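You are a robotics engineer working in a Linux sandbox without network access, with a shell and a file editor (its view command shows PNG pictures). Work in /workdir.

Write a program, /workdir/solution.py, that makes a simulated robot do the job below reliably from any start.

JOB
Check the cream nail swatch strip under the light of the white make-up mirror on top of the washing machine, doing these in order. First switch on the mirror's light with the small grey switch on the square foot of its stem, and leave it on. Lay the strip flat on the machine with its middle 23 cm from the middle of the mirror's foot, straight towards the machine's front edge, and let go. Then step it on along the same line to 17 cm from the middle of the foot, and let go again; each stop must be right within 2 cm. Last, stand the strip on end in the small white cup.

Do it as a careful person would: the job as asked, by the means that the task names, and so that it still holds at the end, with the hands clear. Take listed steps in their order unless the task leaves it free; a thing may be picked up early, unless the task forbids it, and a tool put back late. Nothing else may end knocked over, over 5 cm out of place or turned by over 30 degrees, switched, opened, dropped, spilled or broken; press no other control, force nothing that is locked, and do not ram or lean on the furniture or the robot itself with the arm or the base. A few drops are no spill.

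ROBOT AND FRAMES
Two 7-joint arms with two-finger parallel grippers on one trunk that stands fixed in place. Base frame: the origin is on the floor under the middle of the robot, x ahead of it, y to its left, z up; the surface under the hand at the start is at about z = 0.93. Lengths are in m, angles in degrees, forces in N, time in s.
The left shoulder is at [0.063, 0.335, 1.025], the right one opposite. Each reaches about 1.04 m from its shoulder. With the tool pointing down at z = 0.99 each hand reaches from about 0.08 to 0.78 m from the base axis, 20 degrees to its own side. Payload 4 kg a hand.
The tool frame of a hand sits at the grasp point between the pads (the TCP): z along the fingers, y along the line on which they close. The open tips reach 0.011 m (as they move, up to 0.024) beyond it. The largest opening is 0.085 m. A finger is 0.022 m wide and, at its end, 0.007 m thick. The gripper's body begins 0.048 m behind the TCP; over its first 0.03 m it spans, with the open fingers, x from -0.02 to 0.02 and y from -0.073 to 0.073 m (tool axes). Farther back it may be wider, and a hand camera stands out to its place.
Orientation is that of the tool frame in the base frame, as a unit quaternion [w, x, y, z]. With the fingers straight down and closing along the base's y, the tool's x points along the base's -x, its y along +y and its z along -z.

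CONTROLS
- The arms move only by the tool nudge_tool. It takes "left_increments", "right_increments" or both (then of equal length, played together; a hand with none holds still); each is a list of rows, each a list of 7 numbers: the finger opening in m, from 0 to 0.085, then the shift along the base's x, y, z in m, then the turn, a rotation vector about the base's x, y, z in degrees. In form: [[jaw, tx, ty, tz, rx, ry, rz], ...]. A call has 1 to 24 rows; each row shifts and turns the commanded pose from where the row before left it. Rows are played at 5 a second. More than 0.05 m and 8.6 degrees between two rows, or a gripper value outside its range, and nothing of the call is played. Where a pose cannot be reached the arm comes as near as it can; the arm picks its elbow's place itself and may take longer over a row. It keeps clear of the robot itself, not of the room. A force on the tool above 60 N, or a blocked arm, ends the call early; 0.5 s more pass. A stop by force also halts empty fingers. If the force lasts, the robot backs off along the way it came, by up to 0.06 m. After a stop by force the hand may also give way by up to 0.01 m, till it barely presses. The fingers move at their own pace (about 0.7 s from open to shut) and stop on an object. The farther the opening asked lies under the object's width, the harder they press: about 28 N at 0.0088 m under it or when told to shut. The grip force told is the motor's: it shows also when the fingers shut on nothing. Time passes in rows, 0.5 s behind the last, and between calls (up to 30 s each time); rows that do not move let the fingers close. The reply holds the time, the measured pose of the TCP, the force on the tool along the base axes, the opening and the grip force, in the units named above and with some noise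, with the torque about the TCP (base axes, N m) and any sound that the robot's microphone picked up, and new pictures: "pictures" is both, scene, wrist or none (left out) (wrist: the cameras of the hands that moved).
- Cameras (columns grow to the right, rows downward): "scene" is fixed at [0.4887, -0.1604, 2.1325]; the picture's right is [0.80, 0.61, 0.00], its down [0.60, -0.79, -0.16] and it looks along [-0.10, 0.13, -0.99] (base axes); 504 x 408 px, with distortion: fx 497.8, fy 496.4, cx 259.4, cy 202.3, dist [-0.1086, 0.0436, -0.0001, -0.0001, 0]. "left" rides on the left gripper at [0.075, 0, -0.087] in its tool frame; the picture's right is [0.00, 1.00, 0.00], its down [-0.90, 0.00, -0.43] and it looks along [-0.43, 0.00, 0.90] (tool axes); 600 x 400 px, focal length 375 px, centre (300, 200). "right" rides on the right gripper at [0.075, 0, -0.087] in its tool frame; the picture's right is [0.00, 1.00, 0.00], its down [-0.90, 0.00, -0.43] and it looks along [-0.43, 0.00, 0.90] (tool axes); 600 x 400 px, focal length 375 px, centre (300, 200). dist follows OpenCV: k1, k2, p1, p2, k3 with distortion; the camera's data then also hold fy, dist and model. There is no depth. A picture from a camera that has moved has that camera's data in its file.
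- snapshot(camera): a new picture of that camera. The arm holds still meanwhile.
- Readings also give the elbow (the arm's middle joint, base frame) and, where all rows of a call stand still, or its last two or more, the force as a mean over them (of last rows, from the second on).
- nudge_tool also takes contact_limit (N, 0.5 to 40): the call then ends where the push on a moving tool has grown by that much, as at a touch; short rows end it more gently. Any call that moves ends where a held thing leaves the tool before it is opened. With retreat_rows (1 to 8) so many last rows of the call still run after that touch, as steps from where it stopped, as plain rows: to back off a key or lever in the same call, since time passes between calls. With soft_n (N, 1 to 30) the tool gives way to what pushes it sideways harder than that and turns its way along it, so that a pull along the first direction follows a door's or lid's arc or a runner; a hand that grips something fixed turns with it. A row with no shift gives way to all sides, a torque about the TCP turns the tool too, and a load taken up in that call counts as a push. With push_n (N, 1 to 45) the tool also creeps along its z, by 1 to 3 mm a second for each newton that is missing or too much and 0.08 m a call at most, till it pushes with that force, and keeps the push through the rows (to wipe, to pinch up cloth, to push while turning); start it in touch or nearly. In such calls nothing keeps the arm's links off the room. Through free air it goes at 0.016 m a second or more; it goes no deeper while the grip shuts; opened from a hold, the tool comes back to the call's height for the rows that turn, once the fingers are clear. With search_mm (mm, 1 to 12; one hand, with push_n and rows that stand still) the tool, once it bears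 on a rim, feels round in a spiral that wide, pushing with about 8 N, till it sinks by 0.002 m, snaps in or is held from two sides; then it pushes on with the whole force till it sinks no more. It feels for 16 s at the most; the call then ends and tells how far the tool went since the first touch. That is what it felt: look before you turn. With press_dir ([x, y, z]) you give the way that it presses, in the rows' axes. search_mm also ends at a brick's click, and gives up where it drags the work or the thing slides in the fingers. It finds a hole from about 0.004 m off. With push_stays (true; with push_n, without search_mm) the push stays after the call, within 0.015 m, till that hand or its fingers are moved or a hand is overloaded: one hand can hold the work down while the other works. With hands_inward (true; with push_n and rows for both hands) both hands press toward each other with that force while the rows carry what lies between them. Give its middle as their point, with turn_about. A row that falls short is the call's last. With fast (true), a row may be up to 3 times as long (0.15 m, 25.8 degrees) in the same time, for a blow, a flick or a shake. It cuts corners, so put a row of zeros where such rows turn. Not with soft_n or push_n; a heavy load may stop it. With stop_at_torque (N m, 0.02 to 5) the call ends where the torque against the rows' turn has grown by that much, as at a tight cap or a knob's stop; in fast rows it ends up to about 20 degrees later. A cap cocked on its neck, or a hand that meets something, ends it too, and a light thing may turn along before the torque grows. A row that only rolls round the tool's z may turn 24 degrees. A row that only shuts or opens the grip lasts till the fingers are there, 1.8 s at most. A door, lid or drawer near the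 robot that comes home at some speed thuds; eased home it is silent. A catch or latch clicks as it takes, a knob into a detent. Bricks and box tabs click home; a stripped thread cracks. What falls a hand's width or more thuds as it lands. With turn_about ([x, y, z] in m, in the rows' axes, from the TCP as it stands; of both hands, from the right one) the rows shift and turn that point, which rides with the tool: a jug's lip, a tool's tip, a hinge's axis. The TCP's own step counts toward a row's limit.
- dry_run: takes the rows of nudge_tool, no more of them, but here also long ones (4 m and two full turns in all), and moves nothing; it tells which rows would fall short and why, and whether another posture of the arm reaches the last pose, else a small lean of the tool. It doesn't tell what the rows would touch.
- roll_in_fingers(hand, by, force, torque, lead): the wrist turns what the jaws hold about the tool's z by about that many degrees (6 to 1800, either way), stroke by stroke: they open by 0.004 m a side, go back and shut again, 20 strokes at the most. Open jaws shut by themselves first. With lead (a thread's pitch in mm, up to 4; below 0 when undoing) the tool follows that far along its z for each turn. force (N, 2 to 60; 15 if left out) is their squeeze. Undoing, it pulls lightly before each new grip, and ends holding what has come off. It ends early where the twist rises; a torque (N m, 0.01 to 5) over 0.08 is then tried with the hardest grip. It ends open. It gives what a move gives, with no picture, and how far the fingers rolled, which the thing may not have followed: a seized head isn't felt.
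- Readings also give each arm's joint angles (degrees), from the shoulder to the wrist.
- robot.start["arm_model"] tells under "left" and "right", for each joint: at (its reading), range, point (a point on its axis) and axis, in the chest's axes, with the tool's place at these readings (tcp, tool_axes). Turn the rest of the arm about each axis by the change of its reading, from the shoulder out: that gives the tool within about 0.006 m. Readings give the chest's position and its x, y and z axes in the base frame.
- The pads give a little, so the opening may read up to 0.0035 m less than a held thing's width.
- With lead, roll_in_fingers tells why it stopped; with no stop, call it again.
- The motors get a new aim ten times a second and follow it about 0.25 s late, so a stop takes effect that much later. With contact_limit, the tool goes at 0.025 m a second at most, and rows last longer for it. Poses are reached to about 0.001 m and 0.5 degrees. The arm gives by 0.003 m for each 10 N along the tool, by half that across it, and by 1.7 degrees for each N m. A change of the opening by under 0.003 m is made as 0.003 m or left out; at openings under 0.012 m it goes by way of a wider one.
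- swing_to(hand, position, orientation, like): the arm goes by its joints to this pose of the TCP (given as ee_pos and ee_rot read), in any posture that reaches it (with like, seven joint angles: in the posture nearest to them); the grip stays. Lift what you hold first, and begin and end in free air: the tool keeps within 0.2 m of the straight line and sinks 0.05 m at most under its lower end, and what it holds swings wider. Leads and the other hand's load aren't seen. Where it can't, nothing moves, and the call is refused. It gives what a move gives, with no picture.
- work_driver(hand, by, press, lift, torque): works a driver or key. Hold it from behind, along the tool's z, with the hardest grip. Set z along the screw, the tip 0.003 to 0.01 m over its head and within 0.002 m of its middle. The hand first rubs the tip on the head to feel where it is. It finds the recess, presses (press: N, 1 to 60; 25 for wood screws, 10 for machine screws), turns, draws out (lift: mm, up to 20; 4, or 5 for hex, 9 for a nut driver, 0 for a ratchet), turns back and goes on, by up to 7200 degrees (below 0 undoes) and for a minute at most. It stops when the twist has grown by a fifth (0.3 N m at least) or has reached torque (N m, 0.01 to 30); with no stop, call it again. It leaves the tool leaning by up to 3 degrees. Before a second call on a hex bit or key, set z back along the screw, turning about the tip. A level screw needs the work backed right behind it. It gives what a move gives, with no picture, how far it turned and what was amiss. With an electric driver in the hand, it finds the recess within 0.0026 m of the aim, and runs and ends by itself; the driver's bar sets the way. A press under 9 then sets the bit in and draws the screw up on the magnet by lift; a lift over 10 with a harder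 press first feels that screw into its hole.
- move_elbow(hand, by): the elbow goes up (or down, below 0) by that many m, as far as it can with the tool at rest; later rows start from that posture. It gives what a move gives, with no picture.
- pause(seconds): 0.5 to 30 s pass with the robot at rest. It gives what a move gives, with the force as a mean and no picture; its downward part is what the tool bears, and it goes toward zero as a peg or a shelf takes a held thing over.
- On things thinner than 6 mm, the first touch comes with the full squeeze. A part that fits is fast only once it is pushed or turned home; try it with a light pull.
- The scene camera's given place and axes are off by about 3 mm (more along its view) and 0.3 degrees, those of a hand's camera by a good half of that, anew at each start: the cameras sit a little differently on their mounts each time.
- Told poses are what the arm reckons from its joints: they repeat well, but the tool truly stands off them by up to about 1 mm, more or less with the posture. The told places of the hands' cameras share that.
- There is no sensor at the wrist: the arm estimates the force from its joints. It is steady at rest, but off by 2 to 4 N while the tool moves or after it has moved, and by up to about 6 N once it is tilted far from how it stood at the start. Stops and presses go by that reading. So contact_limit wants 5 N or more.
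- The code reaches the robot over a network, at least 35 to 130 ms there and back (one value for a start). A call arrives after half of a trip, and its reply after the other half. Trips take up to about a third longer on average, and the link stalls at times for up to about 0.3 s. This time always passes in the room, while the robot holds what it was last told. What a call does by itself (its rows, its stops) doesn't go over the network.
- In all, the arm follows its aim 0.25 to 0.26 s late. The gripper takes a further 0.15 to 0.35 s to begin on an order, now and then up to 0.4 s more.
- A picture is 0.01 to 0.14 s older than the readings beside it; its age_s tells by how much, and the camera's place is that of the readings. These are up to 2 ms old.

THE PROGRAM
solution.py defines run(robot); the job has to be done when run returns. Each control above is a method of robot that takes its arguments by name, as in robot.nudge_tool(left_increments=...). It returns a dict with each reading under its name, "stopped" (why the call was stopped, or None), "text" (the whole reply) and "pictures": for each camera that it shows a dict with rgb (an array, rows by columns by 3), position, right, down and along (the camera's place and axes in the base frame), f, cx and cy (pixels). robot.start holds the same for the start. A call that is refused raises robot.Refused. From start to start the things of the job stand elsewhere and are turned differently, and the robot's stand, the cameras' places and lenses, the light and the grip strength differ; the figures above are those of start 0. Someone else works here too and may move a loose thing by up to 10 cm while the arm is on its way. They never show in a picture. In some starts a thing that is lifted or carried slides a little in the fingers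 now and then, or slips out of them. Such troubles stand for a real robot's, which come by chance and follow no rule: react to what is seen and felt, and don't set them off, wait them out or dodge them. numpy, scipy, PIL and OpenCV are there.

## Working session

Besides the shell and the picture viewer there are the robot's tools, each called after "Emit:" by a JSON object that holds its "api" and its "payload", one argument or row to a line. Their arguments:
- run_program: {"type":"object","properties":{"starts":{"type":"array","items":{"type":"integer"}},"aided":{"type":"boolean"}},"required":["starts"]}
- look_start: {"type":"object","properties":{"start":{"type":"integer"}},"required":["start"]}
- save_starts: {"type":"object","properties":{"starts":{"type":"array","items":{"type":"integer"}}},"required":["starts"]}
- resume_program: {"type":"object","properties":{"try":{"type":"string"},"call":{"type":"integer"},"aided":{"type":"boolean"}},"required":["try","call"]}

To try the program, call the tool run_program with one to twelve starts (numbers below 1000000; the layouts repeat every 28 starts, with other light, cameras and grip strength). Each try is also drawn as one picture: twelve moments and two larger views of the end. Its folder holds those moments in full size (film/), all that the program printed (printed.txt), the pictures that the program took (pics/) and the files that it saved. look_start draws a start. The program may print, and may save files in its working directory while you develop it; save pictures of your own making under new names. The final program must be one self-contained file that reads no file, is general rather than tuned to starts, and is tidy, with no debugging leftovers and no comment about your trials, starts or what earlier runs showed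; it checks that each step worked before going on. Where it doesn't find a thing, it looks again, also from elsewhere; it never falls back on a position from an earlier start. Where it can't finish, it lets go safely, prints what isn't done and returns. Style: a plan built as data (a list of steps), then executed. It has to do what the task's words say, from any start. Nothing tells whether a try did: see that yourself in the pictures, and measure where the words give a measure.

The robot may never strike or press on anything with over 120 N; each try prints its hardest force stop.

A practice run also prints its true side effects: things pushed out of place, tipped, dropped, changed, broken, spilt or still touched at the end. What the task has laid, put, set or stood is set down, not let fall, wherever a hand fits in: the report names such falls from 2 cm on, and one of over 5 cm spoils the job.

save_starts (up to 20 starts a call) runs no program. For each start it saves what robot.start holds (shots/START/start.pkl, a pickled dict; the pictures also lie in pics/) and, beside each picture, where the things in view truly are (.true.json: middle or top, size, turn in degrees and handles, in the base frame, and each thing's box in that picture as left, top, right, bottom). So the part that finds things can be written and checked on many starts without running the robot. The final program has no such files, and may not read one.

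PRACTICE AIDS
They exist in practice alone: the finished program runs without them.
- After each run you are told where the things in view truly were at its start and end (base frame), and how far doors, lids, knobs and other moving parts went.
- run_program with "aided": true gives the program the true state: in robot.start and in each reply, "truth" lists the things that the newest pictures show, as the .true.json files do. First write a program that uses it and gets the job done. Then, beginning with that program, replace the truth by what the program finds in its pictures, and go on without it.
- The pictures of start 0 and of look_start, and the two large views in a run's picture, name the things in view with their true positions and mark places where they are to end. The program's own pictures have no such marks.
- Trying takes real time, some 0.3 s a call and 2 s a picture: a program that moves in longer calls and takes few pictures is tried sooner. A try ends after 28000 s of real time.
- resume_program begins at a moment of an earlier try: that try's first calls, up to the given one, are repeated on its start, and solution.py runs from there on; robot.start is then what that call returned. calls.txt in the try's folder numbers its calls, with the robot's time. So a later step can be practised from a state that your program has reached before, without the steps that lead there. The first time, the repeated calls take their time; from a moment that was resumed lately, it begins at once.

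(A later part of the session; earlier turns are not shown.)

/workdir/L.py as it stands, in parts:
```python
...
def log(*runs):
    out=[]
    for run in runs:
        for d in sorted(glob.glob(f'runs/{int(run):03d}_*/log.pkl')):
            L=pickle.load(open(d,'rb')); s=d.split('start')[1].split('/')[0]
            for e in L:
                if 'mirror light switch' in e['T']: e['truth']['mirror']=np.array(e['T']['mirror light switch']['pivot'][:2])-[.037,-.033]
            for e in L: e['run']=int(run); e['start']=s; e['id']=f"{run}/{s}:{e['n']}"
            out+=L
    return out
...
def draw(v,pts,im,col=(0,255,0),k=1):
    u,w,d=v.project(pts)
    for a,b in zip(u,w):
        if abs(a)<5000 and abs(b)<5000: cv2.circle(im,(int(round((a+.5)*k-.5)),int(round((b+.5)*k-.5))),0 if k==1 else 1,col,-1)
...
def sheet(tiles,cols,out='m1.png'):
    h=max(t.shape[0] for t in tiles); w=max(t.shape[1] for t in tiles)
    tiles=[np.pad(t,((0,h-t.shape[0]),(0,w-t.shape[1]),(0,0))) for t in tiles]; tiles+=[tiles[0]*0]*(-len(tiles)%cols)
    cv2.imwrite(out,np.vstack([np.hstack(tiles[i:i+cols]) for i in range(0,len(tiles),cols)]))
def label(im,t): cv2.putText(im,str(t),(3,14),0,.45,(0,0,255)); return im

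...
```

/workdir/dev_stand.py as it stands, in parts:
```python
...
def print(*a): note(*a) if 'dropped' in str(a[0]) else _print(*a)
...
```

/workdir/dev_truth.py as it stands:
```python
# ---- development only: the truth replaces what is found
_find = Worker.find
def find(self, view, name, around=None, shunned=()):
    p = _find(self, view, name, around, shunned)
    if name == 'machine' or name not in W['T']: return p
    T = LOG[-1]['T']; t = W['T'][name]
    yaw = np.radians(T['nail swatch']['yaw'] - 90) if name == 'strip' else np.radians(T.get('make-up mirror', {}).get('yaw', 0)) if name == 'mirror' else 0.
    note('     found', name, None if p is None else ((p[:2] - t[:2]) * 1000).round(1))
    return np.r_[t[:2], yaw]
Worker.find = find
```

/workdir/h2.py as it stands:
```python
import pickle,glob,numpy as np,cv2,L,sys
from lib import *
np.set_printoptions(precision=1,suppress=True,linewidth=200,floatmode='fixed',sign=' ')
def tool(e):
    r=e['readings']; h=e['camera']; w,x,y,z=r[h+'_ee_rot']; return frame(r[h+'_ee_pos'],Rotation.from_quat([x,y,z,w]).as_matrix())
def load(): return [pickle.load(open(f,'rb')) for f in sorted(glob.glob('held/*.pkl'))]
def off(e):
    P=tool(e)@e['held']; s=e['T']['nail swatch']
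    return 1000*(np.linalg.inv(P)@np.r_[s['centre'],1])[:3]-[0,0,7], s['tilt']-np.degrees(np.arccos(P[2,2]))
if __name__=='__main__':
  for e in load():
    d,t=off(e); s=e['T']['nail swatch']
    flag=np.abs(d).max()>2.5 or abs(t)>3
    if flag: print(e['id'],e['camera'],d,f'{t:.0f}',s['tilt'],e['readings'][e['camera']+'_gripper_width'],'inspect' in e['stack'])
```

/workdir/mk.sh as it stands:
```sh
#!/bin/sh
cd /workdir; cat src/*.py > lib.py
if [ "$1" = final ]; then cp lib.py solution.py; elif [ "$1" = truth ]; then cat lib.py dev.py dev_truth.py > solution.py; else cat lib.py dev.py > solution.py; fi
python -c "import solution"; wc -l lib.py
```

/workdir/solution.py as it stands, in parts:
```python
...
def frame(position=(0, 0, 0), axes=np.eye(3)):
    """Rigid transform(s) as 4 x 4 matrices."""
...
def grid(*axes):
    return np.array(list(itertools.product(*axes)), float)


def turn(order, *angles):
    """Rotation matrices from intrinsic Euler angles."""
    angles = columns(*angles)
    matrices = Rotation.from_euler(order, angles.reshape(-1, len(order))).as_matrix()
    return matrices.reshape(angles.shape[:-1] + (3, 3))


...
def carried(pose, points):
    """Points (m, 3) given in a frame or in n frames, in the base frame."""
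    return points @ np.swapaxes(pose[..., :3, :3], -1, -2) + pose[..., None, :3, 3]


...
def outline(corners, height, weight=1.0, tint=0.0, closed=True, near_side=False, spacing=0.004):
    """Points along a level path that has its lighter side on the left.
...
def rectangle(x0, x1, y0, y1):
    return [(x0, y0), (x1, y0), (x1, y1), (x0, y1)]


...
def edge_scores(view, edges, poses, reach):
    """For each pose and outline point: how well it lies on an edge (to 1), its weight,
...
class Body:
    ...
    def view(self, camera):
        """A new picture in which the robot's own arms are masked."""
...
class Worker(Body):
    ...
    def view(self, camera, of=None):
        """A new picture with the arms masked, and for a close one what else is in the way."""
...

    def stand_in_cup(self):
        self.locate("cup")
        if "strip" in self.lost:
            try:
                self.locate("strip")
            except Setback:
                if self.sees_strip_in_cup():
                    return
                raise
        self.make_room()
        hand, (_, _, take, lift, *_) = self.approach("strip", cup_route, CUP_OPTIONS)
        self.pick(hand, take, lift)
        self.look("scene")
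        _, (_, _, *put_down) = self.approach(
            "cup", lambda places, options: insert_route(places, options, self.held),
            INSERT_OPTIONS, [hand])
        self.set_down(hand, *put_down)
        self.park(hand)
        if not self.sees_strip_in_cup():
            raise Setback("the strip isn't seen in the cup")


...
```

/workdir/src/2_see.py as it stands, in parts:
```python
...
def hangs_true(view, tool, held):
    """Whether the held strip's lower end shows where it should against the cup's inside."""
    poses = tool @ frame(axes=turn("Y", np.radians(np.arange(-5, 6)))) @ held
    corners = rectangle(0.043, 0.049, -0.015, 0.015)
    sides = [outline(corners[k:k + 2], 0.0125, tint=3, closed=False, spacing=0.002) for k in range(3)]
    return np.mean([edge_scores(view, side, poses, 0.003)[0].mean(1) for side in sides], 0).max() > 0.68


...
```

Emit:
{"api": "run_program", "payload": {
  "starts": [14016,14011,14015,14010,14019,1410],
  "aided": true
}}

```text
start 14016: the program ran to its end; ended at 265 s after 117 calls; force stops 0; side effects: none; picture: runs/040_start14016/film.png
truly, at the start (base frame, m): mirror light switch middle [0.766, 0.051, 0.958], turned to -0.0 degrees (shut 0.0, open 24.0); nail swatch middle [0.502, -0.14, 0.937], turned 90.0 degrees; washer top top [0.675, -0.025, 0.93], turned -90.0 degrees; rinsing cup middle [0.786, 0.27, 0.968], turned 167.0 degrees; washer program dial middle [0.336, -0.02, 0.856], turned to -0.0 degrees (shut 0.0, open 315.0); washer soap drawer middle [0.427, 0.191, 0.85], slid to 0.0 (shut 0.0, open 0.2); washer power button middle [0.344, -0.205, 0.84], slid to -0.0 (shut 0.0, open 0.002); make-up mirror head middle [0.729, 0.11, 1.13], turned to 0.0 degrees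 (shut 0.0, open 60.0); washer start button middle [0.344, -0.31, 0.84], slid to -0.0 (shut 0.0, open 0.002); make-up mirror lid middle [0.699, 0.048, 0.956], turned to -0.0 degrees (shut 0.0, open 92.0)
truly, at the end (base frame, m): mirror light switch middle [0.765, 0.051, 0.958], turned to 24.0 degrees (shut 0.0, open 24.0); nail swatch middle [0.783, 0.27, 0.989], turned -150.0 degrees; washer top top [0.675, -0.025, 0.93], turned -90.0 degrees; rinsing cup middle [0.786, 0.27, 0.968], turned 167.0 degrees; lint screen middle [0.5, -0.54, 0.954], turned 0.0 degrees; dryer water tank middle [0.418, -0.482, 0.848], slid to 0.0 (shut 0.0, open 0.2); lint ball middle [0.47, -0.7, 0.935], turned 150.0 degrees; washer soap drawer middle [0.427, 0.191, 0.85], slid to 0.0 (shut 0.0, open 0.2); lint ball middle [0.44, -0.74, 0.935], turned 0.0 degrees; dryer program dial middle [0.336, -0.695, 0.856], turned to -0.0 degrees (shut 0.0, open 315.0)
truly, parts that move: mirror light switch turns from 0 (shut) to 24 (open) degrees: -0 at the start, -0 to 24 on the way, 24 at the end; washer program dial turns from 0 (shut) to 315 (open) degrees: -0 at the start, -0 to -0 on the way, -0 at the end; washer soap drawer slides from 0 (shut) to 200 (open) mm: 0 at the start, 0 to 0 on the way, 0 at the end; washer power button slides from 0 (shut) to 2 (open) mm: -0 at the start, -0 to -0 on the way, -0 at the end; make-up mirror head turns from 0 (shut) to 60 (open) degrees: 0 at the start, 0 to 0 on the way, 0 at the end; washer start button slides from 0 (shut) to 2 (open) mm: -0 at the start, -0 to -0 on the way, -0 at the end; make-up mirror lid turns from 0 (shut) to 92 (open) degrees: -0 at the start, -0 to -0 on the way, -0 at the end; dryer water tank slides from 0 (shut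) to 200 (open) mm: 0 at the start, 0 to 0 on the way, 0 at the end
SB stand the strip on end in the cup: the strip has swung in the fingers

start 14011: the program ran to its end; ended at 224 s after 97 calls; force stops 0; side effects: none; picture: runs/040_start14011/film.png
truly, at the start (base frame, m): mirror light switch middle [0.775, 0.012, 0.958], turned to -0.0 degrees (shut 0.0, open 24.0); nail swatch middle [0.418, -0.206, 0.937], turned 90.0 degrees; washer top top [0.675, -0.025, 0.93], turned -90.0 degrees; rinsing cup middle [0.652, 0.167, 0.968], turned -67.0 degrees; washer program dial middle [0.336, -0.02, 0.856], turned to -0.0 degrees (shut 0.0, open 315.0); washer power button middle [0.344, -0.205, 0.84], slid to -0.0 (shut 0.0, open 0.002); washer soap drawer middle [0.427, 0.191, 0.85], slid to 0.0 (shut 0.0, open 0.2); make-up mirror head middle [0.738, 0.071, 1.13], turned to 0.0 degrees (shut 0.0, open 60.0); washer start button middle [0.344, -0.31, 0.84], slid to -0.0 (shut 0.0, open 0.002); make-up mirror lid middle [0.708, 0.009, 0.956], turned to -0.0 degrees (shut 0.0, open 92.0)
truly, at the end (base frame, m): mirror light switch middle [0.774, 0.012, 0.958], turned to 24.0 degrees (shut 0.0, open 24.0); nail swatch middle [0.651, 0.167, 0.989], turned -129.0 degrees; washer top top [0.675, -0.025, 0.93], turned -90.0 degrees; rinsing cup middle [0.652, 0.167, 0.968], turned -67.0 degrees; lint screen middle [0.5, -0.54, 0.954], turned 0.0 degrees; dryer water tank middle [0.418, -0.482, 0.848], slid to 0.0 (shut 0.0, open 0.2); washer soap drawer middle [0.427, 0.191, 0.85], slid to 0.0 (shut 0.0, open 0.2); dryer program dial middle [0.336, -0.695, 0.856], turned to -0.0 degrees (shut 0.0, open 315.0); gel polish pot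 middle [0.699, -0.31, 0.939], turned 0.0 degrees
truly, parts that move: mirror light switch turns from 0 (shut) to 24 (open) degrees: -0 at the start, -0 to 24 on the way, 24 at the end; washer program dial turns from 0 (shut) to 315 (open) degrees: -0 at the start, -0 to -0 on the way, -0 at the end; washer power button slides from 0 (shut) to 2 (open) mm: -0 at the start, -0 to -0 on the way, -0 at the end; washer soap drawer slides from 0 (shut) to 200 (open) mm: 0 at the start, 0 to 0 on the way, 0 at the end; make-up mirror head turns from 0 (shut) to 60 (open) degrees: 0 at the start, 0 to 0 on the way, 0 at the end; washer start button slides from 0 (shut) to 2 (open) mm: -0 at the start, -0 to -0 on the way, -0 at the end; make-up mirror lid turns from 0 (shut) to 92 (open) degrees: -0 at the start, -0 to -0 on the way, -0 at the end; dryer water tank slides from 0 (shut) to 200 (open) mm: 0 at the start, 0 to 0 on the way, 0 at the end
SB step the strip on to 17 cm from the mirror's foot: stopped in row 5 (left hand): the held thing left the tool; the commanded pose is now the measur

start 14015: the program ran to its end; ended at 195 s after 88 calls; force stops 0; side effects: none; picture: runs/040_start14015/film.png
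truly, at the start (base frame, m): mirror light switch middle [0.78, -0.113, 0.958], turned to -0.0 degrees (shut 0.0, open 24.0); nail swatch middle [0.526, -0.113, 0.937], turned 90.0 degrees; washer top top [0.675, 0.025, 0.93], turned -90.0 degrees; rinsing cup middle [0.652, 0.18, 0.968], turned 108.0 degrees; washer power button middle [0.344, -0.155, 0.84], slid to -0.0 (shut 0.0, open 0.002); washer start button middle [0.344, -0.26, 0.84], slid to -0.0 (shut 0.0, open 0.002); gel polish pot middle [0.62, -0.223, 0.939], turned 0.0 degrees; washer program dial middle [0.336, 0.03, 0.856], turned to -0.0 degrees (shut 0.0, open 315.0); washer soap drawer middle [0.427, 0.241, 0.85], slid to 0.0 (shut 0.0, open 0.2); make-up mirror head middle [0.743, -0.054, 1.13], turned to 0.0 degrees (shut 0.0, open 60.0); make-up mirror lid middle [0.713, -0.116, 0.956], turned to -0.0 degrees (shut 0.0, open 92.0); dryer water tank middle [0.418, -0.432, 0.848], slid to 0.0 (shut 0.0, open 0.2)
truly, at the end (base frame, m): mirror light switch middle [0.779, -0.114, 0.958], turned to 24.0 degrees (shut 0.0, open 24.0); nail swatch middle [0.652, 0.18, 0.989], turned -131.0 degrees; washer top top [0.675, 0.025, 0.93], turned -90.0 degrees; rinsing cup middle [0.652, 0.18, 0.968], turned 108.0 degrees; lint screen middle [0.5, -0.49, 0.954], turned 0.0 degrees; dryer water tank middle [0.418, -0.432, 0.848], slid to 0.0 (shut 0.0, open 0.2); lint ball middle [0.47, -0.65, 0.935], turned 150.0 degrees; washer soap drawer middle [0.427, 0.241, 0.85], slid to 0.0 (shut 0.0, open 0.2); dryer program dial middle [0.336, -0.645, 0.856], turned to -0.0 degrees (shut 0.0, open 315.0); gel polish pot middle [0.62, -0.223, 0.939], turned 0.0 degrees
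truly, parts that move: mirror light switch turns from 0 (shut) to 24 (open) degrees: -0 at the start, -0 to 24 on the way, 24 at the end; washer power button slides from 0 (shut) to 2 (open) mm: -0 at the start, -0 to -0 on the way, -0 at the end; washer start button slides from 0 (shut) to 2 (open) mm: -0 at the start, -0 to -0 on the way, -0 at the end; washer program dial turns from 0 (shut) to 315 (open) degrees: -0 at the start, -0 to -0 on the way, -0 at the end; washer soap drawer slides from 0 (shut) to 200 (open) mm: 0 at the start, 0 to 0 on the way, 0 at the end; make-up mirror head turns from 0 (shut) to 60 (open) degrees: 0 at the start, 0 to 0 on the way, 0 at the end; make-up mirror lid turns from 0 (shut) to 92 (open) degrees: -0 at the start, -0 to -0 on the way, -0 at the end; dryer water tank slides from 0 (shut) to 200 (open) mm: 0 at the start, 0 to 0 on the way, 0 at the end

start 14010: the program ran to its end; ended at 195 s after 84 calls; force stops 0; side effects: none; picture: runs/040_start14010/film.png
truly, at the start (base frame, m): mirror light switch middle [0.891, -0.113, 0.958], turned to -0.0 degrees (shut 0.0, open 24.0); nail swatch middle [0.526, -0.194, 0.937], turned 90.0 degrees; washer top top [0.725, -0.025, 0.93], turned -90.0 degrees; rinsing cup middle [0.779, 0.148, 0.968], turned 166.0 degrees; washer power button middle [0.394, -0.205, 0.84], slid to -0.0 (shut 0.0, open 0.002); washer soap drawer middle [0.477, 0.191, 0.85], slid to 0.0 (shut 0.0, open 0.2); washer program dial middle [0.386, -0.02, 0.856], turned to -0.0 degrees (shut 0.0, open 315.0); washer start button middle [0.394, -0.31, 0.84], slid to -0.0 (shut 0.0, open 0.002)
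truly, at the end (base frame, m): mirror light switch middle [0.891, -0.111, 0.958], turned to 24.0 degrees (shut 0.0, open 24.0); nail swatch middle [0.779, 0.15, 0.989], turned -126.0 degrees; washer top top [0.725, -0.025, 0.93], turned -90.0 degrees; rinsing cup middle [0.779, 0.148, 0.968], turned 166.0 degrees; lint screen middle [0.55, -0.54, 0.954], turned 0.0 degrees; washer start button middle [0.394, -0.31, 0.84], slid to -0.0 (shut 0.0, open 0.002); dryer water tank middle [0.468, -0.482, 0.848], slid to 0.0 (shut 0.0, open 0.2); washer power button middle [0.394, -0.205, 0.84], slid to -0.0 (shut 0.0, open 0.002); lint ball middle [0.52, -0.7, 0.935], turned 150.0 degrees; washer soap drawer middle [0.477, 0.191, 0.85], slid to 0.0 (shut 0.0, open 0.2); dryer program dial middle [0.386, -0.695, 0.856], turned to -0.0 degrees (shut 0.0, open 315.0); lint ball middle [0.49, -0.74, 0.935], turned 0.0 degrees; water heater dial middle [0.535, 0.748, 0.96], turned to 90.0 degrees (shut 0.0, open 180.0)
truly, parts that move: mirror light switch turns from 0 (shut) to 24 (open) degrees: -0 at the start, -0 to 24 on the way, 24 at the end; washer power button slides from 0 (shut) to 2 (open) mm: -0 at the start, -0 to -0 on the way, -0 at the end; washer soap drawer slides from 0 (shut) to 200 (open) mm: 0 at the start, 0 to 0 on the way, 0 at the end; washer program dial turns from 0 (shut) to 315 (open) degrees: -0 at the start, -0 to -0 on the way, -0 at the end; washer start button slides from 0 (shut) to 2 (open) mm: -0 at the start, -0 to -0 on the way, -0 at the end; water heater dial turns from 0 (shut) to 180 (open) degrees: 90 at the start, 90 to 90 on the way, 90 at the end; dryer water tank slides from 0 (shut) to 200 (open) mm: 0 at the start, 0 to 0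 on the way, 0 at the end; make-up mirror head turns from 0 (shut) to 60 (open) degrees: 0 at the start, 0 to 0 on the way, 0 at the end

start 14019: the program ran to its end; ended at 205 s after 92 calls; force stops 0; side effects: none; picture: runs/040_start14019/film.png
truly, at the start (base frame, m): mirror light switch middle [0.818, -0.123, 0.958], turned to -0.0 degrees (shut 0.0, open 24.0); nail swatch middle [0.44, -0.041, 0.937], turned 90.0 degrees; washer top top [0.625, -0.075, 0.93], turned -90.0 degrees; rinsing cup middle [0.498, 0.135, 0.968], turned 165.0 degrees; washer soap drawer middle [0.377, 0.141, 0.85], slid to 0.0 (shut 0.0, open 0.2); washer program dial middle [0.286, -0.07, 0.856], turned to -0.0 degrees (shut 0.0, open 315.0); gel polish pot middle [0.57, -0.265, 0.939], turned 0.0 degrees; washer power button middle [0.294, -0.255, 0.84], slid to -0.0 (shut 0.0, open 0.002); washer start button middle [0.294, -0.36, 0.84], slid to -0.0 (shut 0.0, open 0.002)
truly, at the end (base frame, m): mirror light switch middle [0.818, -0.121, 0.958], turned to 24.0 degrees (shut 0.0, open 24.0); nail swatch middle [0.498, 0.136, 0.989], turned -68.0 degrees; washer top top [0.625, -0.075, 0.93], turned -90.0 degrees; rinsing cup middle [0.498, 0.135, 0.968], turned 166.0 degrees; lint screen middle [0.45, -0.59, 0.954], turned 0.0 degrees; dryer water tank middle [0.368, -0.532, 0.848], slid to 0.0 (shut 0.0, open 0.2); gel polish pot middle [0.57, -0.265, 0.939], turned 0.0 degrees; lint ball middle [0.42, -0.75, 0.935], turned 150.0 degrees; washer soap drawer middle [0.377, 0.141, 0.85], slid to 0.0 (shut 0.0, open 0.2); lint ball middle [0.39, -0.79, 0.935], turned 0.0 degrees; dryer program dial middle [0.286, -0.745, 0.856], turned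 to -0.0 degrees (shut 0.0, open 315.0)
truly, parts that move: mirror light switch turns from 0 (shut) to 24 (open) degrees: -0 at the start, -0 to 24 on the way, 24 at the end; washer soap drawer slides from 0 (shut) to 200 (open) mm: 0 at the start, 0 to 0 on the way, 0 at the end; washer program dial turns from 0 (shut) to 315 (open) degrees: -0 at the start, -0 to -0 on the way, -0 at the end; washer power button slides from 0 (shut) to 2 (open) mm: -0 at the start, -0 to -0 on the way, -0 at the end; washer start button slides from 0 (shut) to 2 (open) mm: -0 at the start, -0 to -0 on the way, -0 at the end; dryer water tank slides from 0 (shut) to 200 (open) mm: 0 at the start, 0 to 0 on the way, 0 at the end; dryer program dial turns from 0 (shut) to 315 (open) degrees: -0 at the start, -0 to -0 on the way, -0 at the end; make-up mirror head turns from 0 (shut) to 60 (open) degrees: 0 at the start, 0 to 0 on the way, 0 at the end

start 1410: the program ran to its end; ended at 217 s after 100 calls; force stops 0; side effects: none; picture: runs/040_start1410/film.png
truly, at the start (base frame, m): mirror light switch middle [0.891, -0.113, 0.958], turned to -0.0 degrees (shut 0.0, open 24.0); nail swatch middle [0.526, -0.194, 0.937], turned 90.0 degrees; washer top top [0.725, -0.025, 0.93], turned -90.0 degrees; rinsing cup middle [0.779, 0.148, 0.968], turned 166.0 degrees; washer program dial middle [0.386, -0.02, 0.856], turned to -0.0 degrees (shut 0.0, open 315.0); washer power button middle [0.394, -0.205, 0.84], slid to -0.0 (shut 0.0, open 0.002); washer soap drawer middle [0.477, 0.191, 0.85], slid to 0.0 (shut 0.0, open 0.2); washer start button middle [0.394, -0.31, 0.84], slid to -0.0 (shut 0.0, open 0.002)
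truly, at the end (base frame, m): mirror light switch middle [0.891, -0.112, 0.958], turned to 24.0 degrees (shut 0.0, open 24.0); nail swatch middle [0.776, 0.151, 0.989], turned -128.0 degrees; washer top top [0.725, -0.025, 0.93], turned -90.0 degrees; rinsing cup middle [0.779, 0.148, 0.968], turned 166.0 degrees; lint screen middle [0.55, -0.54, 0.954], turned 0.0 degrees; washer start button middle [0.394, -0.31, 0.84], slid to -0.0 (shut 0.0, open 0.002); dryer water tank middle [0.468, -0.482, 0.848], slid to 0.0 (shut 0.0, open 0.2); washer power button middle [0.394, -0.205, 0.84], slid to -0.0 (shut 0.0, open 0.002); washer soap drawer middle [0.477, 0.191, 0.85], slid to 0.0 (shut 0.0, open 0.2); dryer program dial middle [0.386, -0.695, 0.856], turned to -0.0 degrees (shut 0.0, open 315.0)
truly, parts that move: mirror light switch turns from 0 (shut) to 24 (open) degrees: -0 at the start, -0 to 24 on the way, 24 at the end; washer program dial turns from 0 (shut) to 315 (open) degrees: -0 at the start, -0 to -0 on the way, -0 at the end; washer power button slides from 0 (shut) to 2 (open) mm: -0 at the start, -0 to -0 on the way, -0 at the end; washer soap drawer slides from 0 (shut) to 200 (open) mm: 0 at the start, 0 to 0 on the way, 0 at the end; washer start button slides from 0 (shut) to 2 (open) mm: -0 at the start, -0 to -0 on the way, -0 at the end; dryer water tank slides from 0 (shut) to 200 (open) mm: 0 at the start, 0 to 0 on the way, 0 at the end; make-up mirror lid turns from 0 (shut) to 92 (open) degrees: -0 at the start, -0 to -0 on the way, -0 at the end; make-up mirror head turns from 0 (shut) to 60 (open) degrees: 0 at the start, 0 to 0 on the way, 0 at the end
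```

```bash
cd /workdir; cp final_v5.py solution.py; python brief.py 40 | cut -c1-220 | head -80
```

```text
== runs/040_start14010
3:Cright,1.0472,0.8727 5:mirror 0.0 e[3.9 0.4] glow -0.39 9:low 0.0258 14:mirror 0.4 e[4. 0.5] glow 0.19 DONE
 15:Cright,0.,0.2618,0.,0. 15:Cleft,0.,0.7854,0.,0.,0. 19:strip 0.2 e[-2.6 0.9] 32:strip 0.2 e[-3.7 1. ] DONE
 34:Cleft,0.,0.8378,-0.039,0.,-0.6981,-3.1416,-0.06 34:Cleft,0.,0.8378,-0.039,0.,-0.6981,-3.1416,-0.06 36:strip 0.2 e[-3.7 1.3] 43:Cleft,-0.6981,-3.1416,-0.06 46:cup 0.0 e[0.5 0.2] 52:K WHILE TRYING TO STAND THE STRIP ON
== runs/040_start14011
3:Cright,1.0472,0.8727 5:mirror 0.2 e[3.6 2.4] glow -0.38 9:low 0.0255 14:mirror -0.2 e[4.4 3.6] glow 0.18 DONE
 15:Cright,0.,0.,0.,0. 15:Cleft,0.,0.7854,0.,0.,0. 19:strip 0.0 e[-0.9 -1.7] 26:STOP stopped in row 5 (left hand): the held thing left the tool; the commanded pose is now the  26:NG LEFT THE TOOL; THE COMMANDED POSE IS N
 49:Cleft,0.,0.8378,-0.039,0.,-0.6981,-3.1416,-0.06 49:Cleft,0.,0.8378,-0.039,0.,-0.6981,-3.1416,-0.06 51:strip 0.0 e[-1. -1.6] 58:Cleft,-0.6981,-3.1416,-0.06 61:cup 0.0 e[-2.6 1.3] 67:K WHILE TRYING TO STAND THE STRIP O
== runs/040_start14015
3:Cright,1.0472,0.8727 5:mirror 0.2 e[0.3 5.8] glow -0.38 9:low 0.0215 13:mirror -0.6 e[0.8 6.7] glow 0.15 DONE
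 14:Cleft,0.,0.2618,0.,0. 14:Cleft,0.,0.7854,0.,0.,0. 18:strip 0.2 e[-1.2 0.2] 26:low 0.0075 31:strip 0.2 e[-0.9 0.5] DONE
 33:Cleft,0.,0.8378,-0.039,0.,-0.6981,-3.1416,-0.06 33:Cleft,0.,0.8378,-0.039,0.,-0.6981,-3.1416,-0.06 35:strip 0.0 e[-1.  0.6] 42:Cleft,-0.6981,-3.1416,-0.06 45:cup 0.0 e[ 0.1 -1.8] 51:K WHILE TRYING TO STAND THE STRIP 
== runs/040_start14016
3:Cright,1.0472,0.8727 5:mirror 0.5 e[-0.4 4.8] glow -0.18 9:low 0.0232 13:mirror -0.4 e[0.2 4.9] glow 0.00 DONE
 14:Cright,0.,0.2618,0.,0. 14:Cleft,0.,0.7854,0.,0.,0. 18:strip 0.0 e[-0.7 2.1] 31:strip 0.4 e[-0.9 2. ] DONE
 33:Cleft,0.,0.8378,-0.039,0.,-0.6981,-3.1416,-0.06 33:Cleft,0.,0.8378,-0.039,0.,-0.6981,-3.1416,-0.06 35:strip 0.4 e[-0.9 2. ] 42:Cleft,-0.6981,-3.1416,-0.06 46:cup 0.0 e[-1.2 -2. ] 52:K WHILE TRYING TO STAND THE STRIP 
== runs/040_start14019
3:Cright,1.0472,0.8727 5:mirror 0.1 e[1.4 0.6] glow -0.39 9:low 0.0261 14:mirror 1.3 e[0. 0.4] glow 0.20 DONE
 15:Cleft,0.,0.2618,0.,0. 15:Cleft,0.,0.7854,0.,0.,0. 19:strip 0.0 e[-2.1 -0.4] 32:strip 0.0 e[-2.3 -0.4] DONE
 34:Cleft,0.,0.8378,-0.039,0.,0.3491,3.1416,-0.06 34:Cleft,0.,0.8378,-0.039,0.,0.3491,3.1416,-0.06 36:strip -0.2 e[-2. -0.1] 43:Cleft,0.3491,3.1416,-0.06 47:cup 0.0 e[ 1.4 -0.2] 53:K WHILE TRYING TO STAND THE STRIP ON EN
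== runs/040_start1410
3:Cright,1.0472,1.0472 5:mirror 0.2 e[-1.2 1.5] glow -0.37 9:low 0.0261 14:mirror 0.2 e[-1.4 2.3] glow 0.21 DONE
 21:Cright,0.,0.2618,0.,0. 21:Cleft,0.,0.7854,0.,0.,0. 25:strip 0.2 e[-3.9 -0.3] 38:strip 0.0 e[-3.1 0.3] DONE
 40:Cleft,0.,0.8378,-0.039,0.,-0.6981,-3.1416,-0.06 40:Cleft,0.,0.8378,-0.039,0.,-0.6981,-3.1416,-0.06 42:strip 0.0 e[-3.3 0.1] 49:Cleft,-0.6981,-3.1416,-0.06 53:cup 0.0 e[-0.3 0.8] 59:K WHILE TRYING TO STAND THE STRIP O
```

```bash
cd /workdir; export OMP_NUM_THREADS=1; md5sum solution.py; cat > h12.py <<'E'
"""swing-check scores in the logs of some runs"""
from h2 import *
def score(view,t,held):
    poses = t @ frame(axes=turn("Y", np.radians(np.arange(-5, 6)))) @ held
    corners = rectangle(0.043, 0.049, -0.015, 0.015)
    sides = [outline(corners[k:k + 2], 0.0125, tint=3, closed=False, spacing=0.002) for k in range(3)]
    s=np.array([edge_scores(view, side, poses, 0.003)[0].mean(1) for side in sides]); k=s.mean(0).argmax()
    return s.mean(0).max(), k-5, s[:,k]
tiles=[]
for run in sys.argv[1:]:
  for f in sorted(glob.glob(f'runs/{int(run):03d}_*/log.pkl')):
    for e in pickle.load(open(f,'rb')):
        if e['held'] is None or e['camera']=='scene' or e['stack'][-3]!='stand_in_cup': continue
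        v=L.view(e); s,k,parts=score(v,tool(e),e['held']); i=f"{run}/{f.split('start')[1].split('/')[0]}:{e['n']}"
        print(i,f'{s:.2f} {k:2d}',parts*10,off(e) if 'nail swatch' in e['T'] else '', e['readings'][e['camera']+'_gripper_width'])
        if s<.82:
            c=grid((-.05,.05),(-.015,.015),(0,.014)); pts=[np.linspace(c[a],c[b],12) for a in range(8) for b in range(a) if (c[a]!=c[b]).sum()==1]
            im=L.bgr(v).copy(); L.draw(v,carried(tool(e)@e['held'],np.vstack(pts)),im); tiles.append(L.label(im,f'{i} {s:.2f}'))
if tiles: L.sheet(tiles[:9],min(3,len(tiles)))
E
python h12.py 39 40
```

```text
017989f2777224e55b386b964ce48b22  solution.py
39/2800:41 0.13 -1 [ 6.2  6.4 -8.8] (array([ -6.4,   0.7, -15.2]), np.float64(20.321189413706563)) 0.03
39/2800:67 0.93  0 [ 9.1  9.4  9.5] (array([ 0.8, -0.1,  0.7]), np.float64(-0.11932555944629542)) 0.03
39/2803:50 -0.20  0 [-5.6  7.3 -7.6] (array([ -8.0,   0.4, -12.5]), np.float64(20.113139110730742)) 0.0299
39/2803:76 0.92 -2 [ 9.5  9.5  8.8] (array([-1.0, -0.5, -0.3]), np.float64(-0.2076753020373303)) 0.0299
39/2807:49 0.33  1 [-5.2  7.5  7.5] (array([ -4.8,   0.6, -14.0]), np.float64(20.16020927349443)) 0.03
39/2807:75 0.93  2 [ 9.5  9.4  9.2] (array([ 2.8,  0.0, -1.4]), np.float64(0.3364405298603401)) 0.03
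39/2810:40 0.05 -5 [-4.7  8.0 -1.9] (array([ -3.7,   0.4, -15.4]), np.float64(19.847524798542793)) 0.03
39/2810:65 0.94  1 [ 9.2  9.4  9.4] (array([ 2.4,  0.4, -0.6]), np.float64(0.00952303191454007)) 0.03
39/2813:65 0.61 -4 [ 7.5  8.5  2.3] (array([ -4.2,  -0.4, -13.0]), np.float64(19.91685540745668)) 0.03
39/2813:92 0.93  0 [ 9.4  9.4  9.0] (array([ 1.5,  0.3,  0.4]), np.float64(-0.2313142564313182)) 0.03
40/14010:75 0.93 -1 [ 9.2  9.4  9.5] (array([ 0.0,  0.2,  0.1]), np.float64(0.12033947332349726)) 0.0304
40/14011:87 0.93  1 [ 9.2  9.4  9.4] (array([ 2.3, -0.0, -1.4]), np.float64(0.1568438424316696)) 0.03
40/14015:79 0.93  0 [ 9.1  9.4  9.5] (array([ 2.0,  0.1,  2.2]), np.float64(0.09589506646960899)) 0.03
40/14016:74 0.62  4 [ 5.2  3.8  9.5] (array([ 9.8,  1.0,  1.5]), np.float64(-2.113556101701505)) 0.0299
40/14016:108 0.88  2 [ 7.9  9.0  9.3] (array([ 3.4, -0.4,  2.1]), np.float64(-0.5303450321313647)) 0.0299
40/14019:82 0.93  0 [ 9.4  9.5  9.1] (array([ 0.9, -0.2,  1.7]), np.float64(0.21893019604291908)) 0.0304
40/1410:91 0.93 -1 [ 9.2  9.4  9.4] (array([-0.0, -0.6, -0.2]), np.float64(-0.041290761114055385)) 0.03
```

```bash
cd /workdir; sed -i 's/\.max() > 0\.68/.max() > 0.7/' src/2_see.py; ./mk.sh; cat lib.py dev.py dev_slip.py > solution.py; python -c "import solution"
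```

```text
1343 lib.py
```

Emit:
{"api": "run_program", "payload": {
  "starts": [5604,5608,5612,5617,5620,5623],
  "aided": true
}}

```text
start 5604: the program ran to its end; ended at 255 s after 109 calls; force stops 0; side effects: none; picture: runs/041_start5604/film.png
truly, at the start (base frame, m): mirror light switch middle [0.904, -0.075, 0.958], turned to -0.0 degrees (shut 0.0, open 24.0); nail swatch middle [0.779, -0.194, 0.937], turned 90.0 degrees; washer top top [0.675, -0.025, 0.93], turned -90.0 degrees; rinsing cup middle [0.834, 0.167, 0.968], turned -16.0 degrees; washer power button middle [0.344, -0.205, 0.84], slid to -0.0 (shut 0.0, open 0.002); washer program dial middle [0.336, -0.02, 0.856], turned to -0.0 degrees (shut 0.0, open 315.0); washer start button middle [0.344, -0.31, 0.84], slid to -0.0 (shut 0.0, open 0.002); washer soap drawer middle [0.427, 0.191, 0.85], slid to 0.0 (shut 0.0, open 0.2)
truly, at the end (base frame, m): mirror light switch middle [0.904, -0.073, 0.958], turned to 24.0 degrees (shut 0.0, open 24.0); nail swatch middle [0.837, 0.167, 0.989], turned -90.0 degrees; washer top top [0.675, -0.025, 0.93], turned -90.0 degrees; rinsing cup middle [0.834, 0.167, 0.968], turned -16.0 degrees; lint screen middle [0.5, -0.54, 0.954], turned 0.0 degrees; dryer water tank middle [0.418, -0.482, 0.848], slid to 0.0 (shut 0.0, open 0.2); lint ball middle [0.47, -0.7, 0.935], turned 150.0 degrees; washer soap drawer middle [0.427, 0.191, 0.85], slid to 0.0 (shut 0.0, open 0.2); dryer program dial middle [0.336, -0.695, 0.856], turned to -0.0 degrees (shut 0.0, open 315.0)
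truly, parts that move: mirror light switch turns from 0 (shut) to 24 (open) degrees: -0 at the start, -0 to 24 on the way, 24 at the end; washer power button slides from 0 (shut) to 2 (open) mm: -0 at the start, -0 to -0 on the way, -0 at the end; washer program dial turns from 0 (shut) to 315 (open) degrees: -0 at the start, -0 to -0 on the way, -0 at the end; washer start button slides from 0 (shut) to 2 (open) mm: -0 at the start, -0 to -0 on the way, -0 at the end; washer soap drawer slides from 0 (shut) to 200 (open) mm: 0 at the start, 0 to 0 on the way, 0 at the end; dryer water tank slides from 0 (shut) to 200 (open) mm: 0 at the start, 0 to 0 on the way, 0 at the end; dryer program dial turns from 0 (shut) to 315 (open) degrees: -0 at the start, -0 to -0 on the way, -0 at the end; make-up mirror lid turns from 0 (shut) to 92 (open) degrees: -0 at the start, -0 to -0 on the way, -0 at the end

start 5608: the program ran to its end; ended at 327 s after 140 calls; force stops 0; side effects: none; picture: runs/041_start5608/film.png
truly, at the start (base frame, m): mirror light switch middle [0.919, -0.045, 0.958], turned to -0.0 degrees (shut 0.0, open 24.0); nail swatch middle [0.439, 0.079, 0.937], turned 90.0 degrees; washer top top [0.675, 0.025, 0.93], turned -90.0 degrees; rinsing cup middle [0.584, 0.1, 0.968], turned 178.0 degrees; washer power button middle [0.344, -0.155, 0.84], slid to -0.0 (shut 0.0, open 0.002); washer soap drawer middle [0.427, 0.241, 0.85], slid to 0.0 (shut 0.0, open 0.2); washer program dial middle [0.336, 0.03, 0.856], turned to -0.0 degrees (shut 0.0, open 315.0); washer start button middle [0.344, -0.26, 0.84], slid to -0.0 (shut 0.0, open 0.002); gel polish pot middle [0.663, -0.26, 0.939], turned 0.0 degrees
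truly, at the end (base frame, m): mirror light switch middle [0.919, -0.043, 0.958], turned to 24.0 degrees (shut 0.0, open 24.0); nail swatch middle [0.586, 0.101, 0.989], turned 111.0 degrees; washer top top [0.675, 0.025, 0.93], turned -90.0 degrees; rinsing cup middle [0.584, 0.1, 0.968], turned 178.0 degrees; lint screen middle [0.5, -0.49, 0.954], turned 0.0 degrees; dryer water tank middle [0.418, -0.432, 0.848], slid to 0.0 (shut 0.0, open 0.2); lint ball middle [0.47, -0.65, 0.935], turned 150.0 degrees; washer soap drawer middle [0.427, 0.241, 0.85], slid to 0.0 (shut 0.0, open 0.2); dryer program dial middle [0.336, -0.645, 0.856], turned to -0.0 degrees (shut 0.0, open 315.0); lint ball middle [0.57, -0.68, 0.935], turned 100.0 degrees; gel polish pot middle [0.663, -0.26, 0.939], turned 0.0 degrees
truly, parts that move: mirror light switch turns from 0 (shut) to 24 (open) degrees: -0 at the start, -0 to 24 on the way, 24 at the end; washer power button slides from 0 (shut) to 2 (open) mm: -0 at the start, -0 to -0 on the way, -0 at the end; washer soap drawer slides from 0 (shut) to 200 (open) mm: 0 at the start, 0 to 0 on the way, 0 at the end; washer program dial turns from 0 (shut) to 315 (open) degrees: -0 at the start, -0 to -0 on the way, -0 at the end; washer start button slides from 0 (shut) to 2 (open) mm: -0 at the start, -0 to -0 on the way, -0 at the end; dryer water tank slides from 0 (shut) to 200 (open) mm: 0 at the start, 0 to 0 on the way, 0 at the end; make-up mirror lid turns from 0 (shut) to 92 (open) degrees: -0 at the start, -0 to -0 on the way, -0 at the end; make-up mirror head turns from 0 (shut) to 60 (open) degrees: 0 at the start, 0 to 0 on the way, 0 at the end

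start 5612: the program ran to its end; ended at 301 s after 127 calls; force stops 0; side effects: none; picture: runs/041_start5612/film.png
truly, at the start (base frame, m): mirror light switch middle [0.712, -0.001, 0.958], turned to -0.0 degrees (shut 0.0, open 24.0); nail swatch middle [0.52, -0.051, 0.937], turned 90.0 degrees; washer top top [0.625, -0.025, 0.93], turned -90.0 degrees; rinsing cup middle [0.461, 0.158, 0.968], turned 123.0 degrees; washer soap drawer middle [0.377, 0.191, 0.85], slid to 0.0 (shut 0.0, open 0.2); washer power button middle [0.294, -0.205, 0.84], slid to -0.0 (shut 0.0, open 0.002); washer program dial middle [0.286, -0.02, 0.856], turned to -0.0 degrees (shut 0.0, open 315.0); make-up mirror head middle [0.675, 0.058, 1.13], turned to 0.0 degrees (shut 0.0, open 60.0); washer start button middle [0.294, -0.31, 0.84], slid to -0.0 (shut 0.0, open 0.002); gel polish pot middle [0.611, -0.31, 0.939], turned 0.0 degrees; make-up mirror lid middle [0.645, -0.004, 0.956], turned to -0.0 degrees (shut 0.0, open 92.0)
truly, at the end (base frame, m): mirror light switch middle [0.712, 0.001, 0.958], turned to 24.0 degrees (shut 0.0, open 24.0); nail swatch middle [0.464, 0.156, 0.989], turned -10.0 degrees; washer top top [0.625, -0.025, 0.93], turned -90.0 degrees; rinsing cup middle [0.461, 0.158, 0.968], turned 123.0 degrees; lint screen middle [0.45, -0.54, 0.954], turned 0.0 degrees; dryer water tank middle [0.368, -0.482, 0.848], slid to 0.0 (shut 0.0, open 0.2); gel polish pot middle [0.611, -0.31, 0.939], turned 0.0 degrees; washer soap drawer middle [0.377, 0.191, 0.85], slid to 0.0 (shut 0.0, open 0.2); water heater dial middle [0.435, 0.748, 0.96], turned to 90.0 degrees (shut 0.0, open 180.0); dryer program dial middle [0.286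, -0.695, 0.856], turned to -0.0 degrees (shut 0.0, open 315.0)
truly, parts that move: mirror light switch turns from 0 (shut) to 24 (open) degrees: -0 at the start, -0 to 24 on the way, 24 at the end; washer soap drawer slides from 0 (shut) to 200 (open) mm: 0 at the start, 0 to 0 on the way, 0 at the end; washer power button slides from 0 (shut) to 2 (open) mm: -0 at the start, -0 to -0 on the way, -0 at the end; washer program dial turns from 0 (shut) to 315 (open) degrees: -0 at the start, -0 to -0 on the way, -0 at the end; make-up mirror head turns from 0 (shut) to 60 (open) degrees: 0 at the start, 0 to 0 on the way, 0 at the end; washer start button slides from 0 (shut) to 2 (open) mm: -0 at the start, -0 to -0 on the way, -0 at the end; make-up mirror lid turns from 0 (shut) to 92 (open) degrees: -0 at the start, -0 to -0 on the way, -0 at the end; water heater dial turns from 0 (shut) to 180 (open) degrees: 90 at the start, 90 to 90 on the way, 90 at the end

start 5617: the program ran to its end; ended at 242 s after 109 calls; force stops 0; side effects: none; picture: runs/041_start5617/film.png
truly, at the start (base frame, m): mirror light switch middle [0.739, -0.021, 0.958], turned to -0.0 degrees (shut 0.0, open 24.0); nail swatch middle [0.348, -0.25, 0.937], turned 90.0 degrees; washer top top [0.625, -0.025, 0.93], turned -90.0 degrees; rinsing cup middle [0.359, 0.081, 0.968], turned 112.0 degrees; gel polish pot middle [0.521, -0.31, 0.939], turned 0.0 degrees; washer soap drawer middle [0.377, 0.191, 0.85], slid to 0.0 (shut 0.0, open 0.2); washer power button middle [0.294, -0.205, 0.84], slid to -0.0 (shut 0.0, open 0.002); make-up mirror head middle [0.702, 0.038, 1.13], turned to 0.0 degrees (shut 0.0, open 60.0); washer program dial middle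 [0.286, -0.02, 0.856], turned to -0.0 degrees (shut 0.0, open 315.0); washer start button middle [0.294, -0.31, 0.84], slid to -0.0 (shut 0.0, open 0.002); make-up mirror lid middle [0.672, -0.024, 0.956], turned to -0.0 degrees (shut 0.0, open 92.0); make-up mirror middle [0.702, 0.012, 1.03], turned 0.0 degrees
truly, at the end (base frame, m): mirror light switch middle [0.739, -0.02, 0.958], turned to 24.0 degrees (shut 0.0, open 24.0); nail swatch middle [0.361, 0.081, 0.989], turned 10.0 degrees; washer top top [0.625, -0.025, 0.93], turned -90.0 degrees; rinsing cup middle [0.359, 0.081, 0.968], turned 112.0 degrees; lint screen middle [0.45, -0.54, 0.954], turned 0.0 degrees; gel polish pot middle [0.521, -0.31, 0.939], turned 0.0 degrees; dryer water tank middle [0.368, -0.482, 0.848], slid to 0.0 (shut 0.0, open 0.2); washer power button middle [0.294, -0.205, 0.84], slid to -0.0 (shut 0.0, open 0.002); washer soap drawer middle [0.377, 0.191, 0.85], slid to 0.0 (shut 0.0, open 0.2); dryer program dial middle [0.286, -0.695, 0.856], turned to -0.0 degrees (shut 0.0, open 315.0)
truly, parts that move: mirror light switch turns from 0 (shut) to 24 (open) degrees: -0 at the start, -0 to 24 on the way, 24 at the end; washer soap drawer slides from 0 (shut) to 200 (open) mm: 0 at the start, 0 to 0 on the way, 0 at the end; washer power button slides from 0 (shut) to 2 (open) mm: -0 at the start, -0 to -0 on the way, -0 at the end; make-up mirror head turns from 0 (shut) to 60 (open) degrees: 0 at the start, 0 to 0 on the way, 0 at the end; washer program dial turns from 0 (shut) to 315 (open) degrees: -0 at the start, -0 to -0 on the way, -0 at the end; washer start button slides from 0 (shut) to 2 (open) mm: -0 at the start, -0 to -0 on the way, -0 at the end; make-up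 mirror lid turns from 0 (shut) to 92 (open) degrees: -0 at the start, -0 to -0 on the way, -0 at the end; dryer water tank slides from 0 (shut) to 200 (open) mm: 0 at the start, 0 to 0 on the way, 0 at the end

start 5620: the program ran to its end; ended at 303 s after 128 calls; force stops 0; side effects: none; picture: runs/041_start5620/film.png
truly, at the start (base frame, m): mirror light switch middle [0.665, -0.197, 0.958], turned to -0.0 degrees (shut 0.0, open 24.0); nail swatch middle [0.558, -0.021, 0.937], turned 90.0 degrees; washer top top [0.675, -0.025, 0.93], turned -90.0 degrees; rinsing cup middle [0.486, 0.107, 0.968], turned 48.0 degrees; make-up mirror head middle [0.628, -0.138, 1.13], turned to 0.0 degrees (shut 0.0, open 60.0); washer power button middle [0.344, -0.205, 0.84], slid to -0.0 (shut 0.0, open 0.002); make-up mirror lid middle [0.598, -0.2, 0.956], turned to -0.0 degrees (shut 0.0, open 92.0); washer program dial middle [0.336, -0.02, 0.856], turned to -0.0 degrees (shut 0.0, open 315.0); washer start button middle [0.344, -0.31, 0.84], slid to -0.0 (shut 0.0, open 0.002); washer soap drawer middle [0.427, 0.191, 0.85], slid to 0.0 (shut 0.0, open 0.2); make-up mirror middle [0.628, -0.164, 1.03], turned 0.0 degrees; gel polish pot middle [0.667, -0.31, 0.939], turned 0.0 degrees
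truly, at the end (base frame, m): mirror light switch middle [0.665, -0.195, 0.958], turned to 24.0 degrees (shut 0.0, open 24.0); nail swatch middle [0.483, 0.106, 0.989], turned -70.0 degrees; washer top top [0.675, -0.025, 0.93], turned -90.0 degrees; rinsing cup middle [0.486, 0.107, 0.968], turned 48.0 degrees; lint screen middle [0.5, -0.54, 0.954], turned 0.0 degrees; dryer water tank middle [0.418, -0.482, 0.848], slid to 0.0 (shut 0.0, open 0.2); washer soap drawer middle [0.427, 0.191, 0.85], slid to 0.0 (shut 0.0, open 0.2); make-up mirror lid middle [0.598, -0.2, 0.956], turned to -0.0 degrees (shut 0.0, open 92.0); dryer program dial middle [0.336, -0.695, 0.856], turned to -0.0 degrees (shut 0.0, open 315.0); make-up mirror head middle [0.628, -0.138, 1.13], turned to 0.0 degrees (shut 0.0, open 60.0); gel polish pot middle [0.667, -0.31, 0.939], turned 0.0 degrees; make-up mirror middle [0.628, -0.164, 1.03], turned 0.0 degrees
truly, parts that move: mirror light switch turns from 0 (shut) to 24 (open) degrees: -0 at the start, -0 to 24 on the way, 24 at the end; make-up mirror head turns from 0 (shut) to 60 (open) degrees: 0 at the start, 0 to 0 on the way, 0 at the end; washer power button slides from 0 (shut) to 2 (open) mm: -0 at the start, -0 to -0 on the way, -0 at the end; make-up mirror lid turns from 0 (shut) to 92 (open) degrees: -0 at the start, -0 to -0 on the way, -0 at the end; washer program dial turns from 0 (shut) to 315 (open) degrees: -0 at the start, -0 to -0 on the way, -0 at the end; washer start button slides from 0 (shut) to 2 (open) mm: -0 at the start, -0 to -0 on the way, -0 at the end; washer soap drawer slides from 0 (shut) to 200 (open) mm: 0 at the start, 0 to 0 on the way, 0 at the end; dryer water tank slides from 0 (shut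) to 200 (open) mm: 0 at the start, 0 to 0 on the way, 0 at the end

start 5623: the program ran to its end; ended at 256 s after 109 calls; force stops 0; side effects: none; picture: runs/041_start5623/film.png
truly, at the start (base frame, m): mirror light switch middle [0.877, -0.17, 0.958], turned to -0.0 degrees (shut 0.0, open 24.0); nail swatch middle [0.55, -0.135, 0.937], turned 90.0 degrees; washer top top [0.725, -0.025, 0.93], turned -90.0 degrees; rinsing cup middle [0.456, 0.1, 0.968], turned 75.0 degrees; washer program dial middle [0.386, -0.02, 0.856], turned to -0.0 degrees (shut 0.0, open 315.0); washer power button middle [0.394, -0.205, 0.84], slid to -0.0 (shut 0.0, open 0.002); washer soap drawer middle [0.477, 0.191, 0.85], slid to 0.0 (shut 0.0, open 0.2); washer start button middle [0.394, -0.31, 0.84], slid to -0.0 (shut 0.0, open 0.002)
truly, at the end (base frame, m): mirror light switch middle [0.877, -0.168, 0.958], turned to 24.0 degrees (shut 0.0, open 24.0); nail swatch middle [0.453, 0.099, 0.989], turned 110.0 degrees; washer top top [0.725, -0.025, 0.93], turned -90.0 degrees; rinsing cup middle [0.456, 0.1, 0.968], turned 75.0 degrees; lint screen middle [0.55, -0.54, 0.954], turned 0.0 degrees; washer start button middle [0.394, -0.31, 0.84], slid to -0.0 (shut 0.0, open 0.002); dryer water tank middle [0.468, -0.482, 0.848], slid to 0.0 (shut 0.0, open 0.2); washer power button middle [0.394, -0.205, 0.84], slid to -0.0 (shut 0.0, open 0.002); washer soap drawer middle [0.477, 0.191, 0.85], slid to 0.0 (shut 0.0, open 0.2); dryer program dial middle [0.386, -0.695, 0.856], turned to -0.0 degrees (shut 0.0, open 315.0); water heater dial middle [0.535, 0.748, 0.96], turned to 90.0 degrees (shut 0.0, open 180.0)
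truly, parts that move: mirror light switch turns from 0 (shut) to 24 (open) degrees: -0 at the start, -0 to 24 on the way, 24 at the end; washer program dial turns from 0 (shut) to 315 (open) degrees: -0 at the start, -0 to -0 on the way, -0 at the end; washer power button slides from 0 (shut) to 2 (open) mm: -0 at the start, -0 to -0 on the way, -0 at the end; washer soap drawer slides from 0 (shut) to 200 (open) mm: 0 at the start, 0 to 0 on the way, 0 at the end; washer start button slides from 0 (shut) to 2 (open) mm: -0 at the start, -0 to -0 on the way, -0 at the end; water heater dial turns from 0 (shut) to 180 (open) degrees: 90 at the start, 90 to 90 on the way, 90 at the end; dryer water tank slides from 0 (shut) to 200 (open) mm: 0 at the start, 0 to 0 on the way, 0 at the end; make-up mirror head turns from 0 (shut) to 60 (open) degrees: 0 at the start, 0 to 0 on the way, 0 at the end
```

```bash
cd /workdir; cp final_v5.py solution.py; export OMP_NUM_THREADS=1; python h12.py 41
```

```text
41/5604:100 0.95  1 [ 9.5  9.6  9.5] (array([ 5.7,  0.7, -0.4]), np.float64(-0.19833895277632507)) 0.0304
41/5608:130 0.93  0 [ 9.5  9.5  9.1] (array([ 1.9, -0.3,  0.7]), np.float64(-0.8418712225055884)) 0.0301
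41/5612:118 0.92 -1 [ 9.5  9.4  8.7] (array([-1.7, -0.3,  0.0]), np.float64(-0.027290674770455325)) 0.03
41/5617:100 0.86  1 [ 9.3  9.1  7.5] (array([ 2.3,  1.0,  0.9]), np.float64(-0.03588773495191333)) 0.03
41/5620:121 0.93  1 [ 9.4  9.4  9.1] (array([-0.7,  0.4, -1.7]), np.float64(1.0124594236995108)) 0.0301
41/5623:100 0.93  1 [ 9.4  9.4  9.2] (array([ 0.2, -0.1, -0.3]), np.float64(-1.867758876740126)) 0.03
```

```bash
cd /workdir; ./mk.sh final; cp solution.py final_v6.py; rm -rf src_v6; cp -r src src_v6; md5sum solution.py; awk 'length>106' solution.py | wc -l; grep -n "truth\|open(\|pickle\|debug\|TODO" solution.py; python -m pyflakes solution.py 2>&1 | head; cat stops.py
```

```text
1343 lib.py
c558f1f646061cd943105aa9e07a807f  solution.py
0
python3.13: No module named pyflakes
"""stops.py RUN start:x:y ...  (x, y: true switch middle at the end) -> where the strip lay in the program's hand pictures"""
import sys, glob, json, os, numpy as np, cv2
from lib import *
run = sys.argv[1]
for arg in sys.argv[2:]:
    s, x, y = arg.split(':'); sw = np.array([float(x), float(y)])
    goals = {d: sw + [-0.037 - d / 100, 0.028] for d in (23, 17)}
    d = f'runs/{int(run):03d}_start{s}'; out = []
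    files = sorted(glob.glob(d + '/pics/*.png'))
    for k, f in enumerate(files):
        # the look after letting go is the hand picture that comes right before a scene picture
        if 'scene' in f or k < 3 or k + 1 >= len(files) or 'scene' not in files[k + 1]: continue
        p = json.load(open(f[:-3] + 'json')); p['rgb'] = cv2.imread(f)[..., ::-1]
        v = View(p); g = (goals[23] + goals[17]) / 2
        if v.eye[2] > 1.25: continue
        ss = sightings(v, SHAPES['strip'], square(g, 0.06))
        if ss:
            pl = max(ss, key=lambda s: s.fit + s.weakest / 2).place; dd = min(goals, key=lambda d: apart(goals[d], pl))
            out.append(f"{os.path.basename(f)[:5]} {dd}cm off {1000 * apart(goals[dd], pl):.0f}mm")
    print(s, ' | '.join(out))
```

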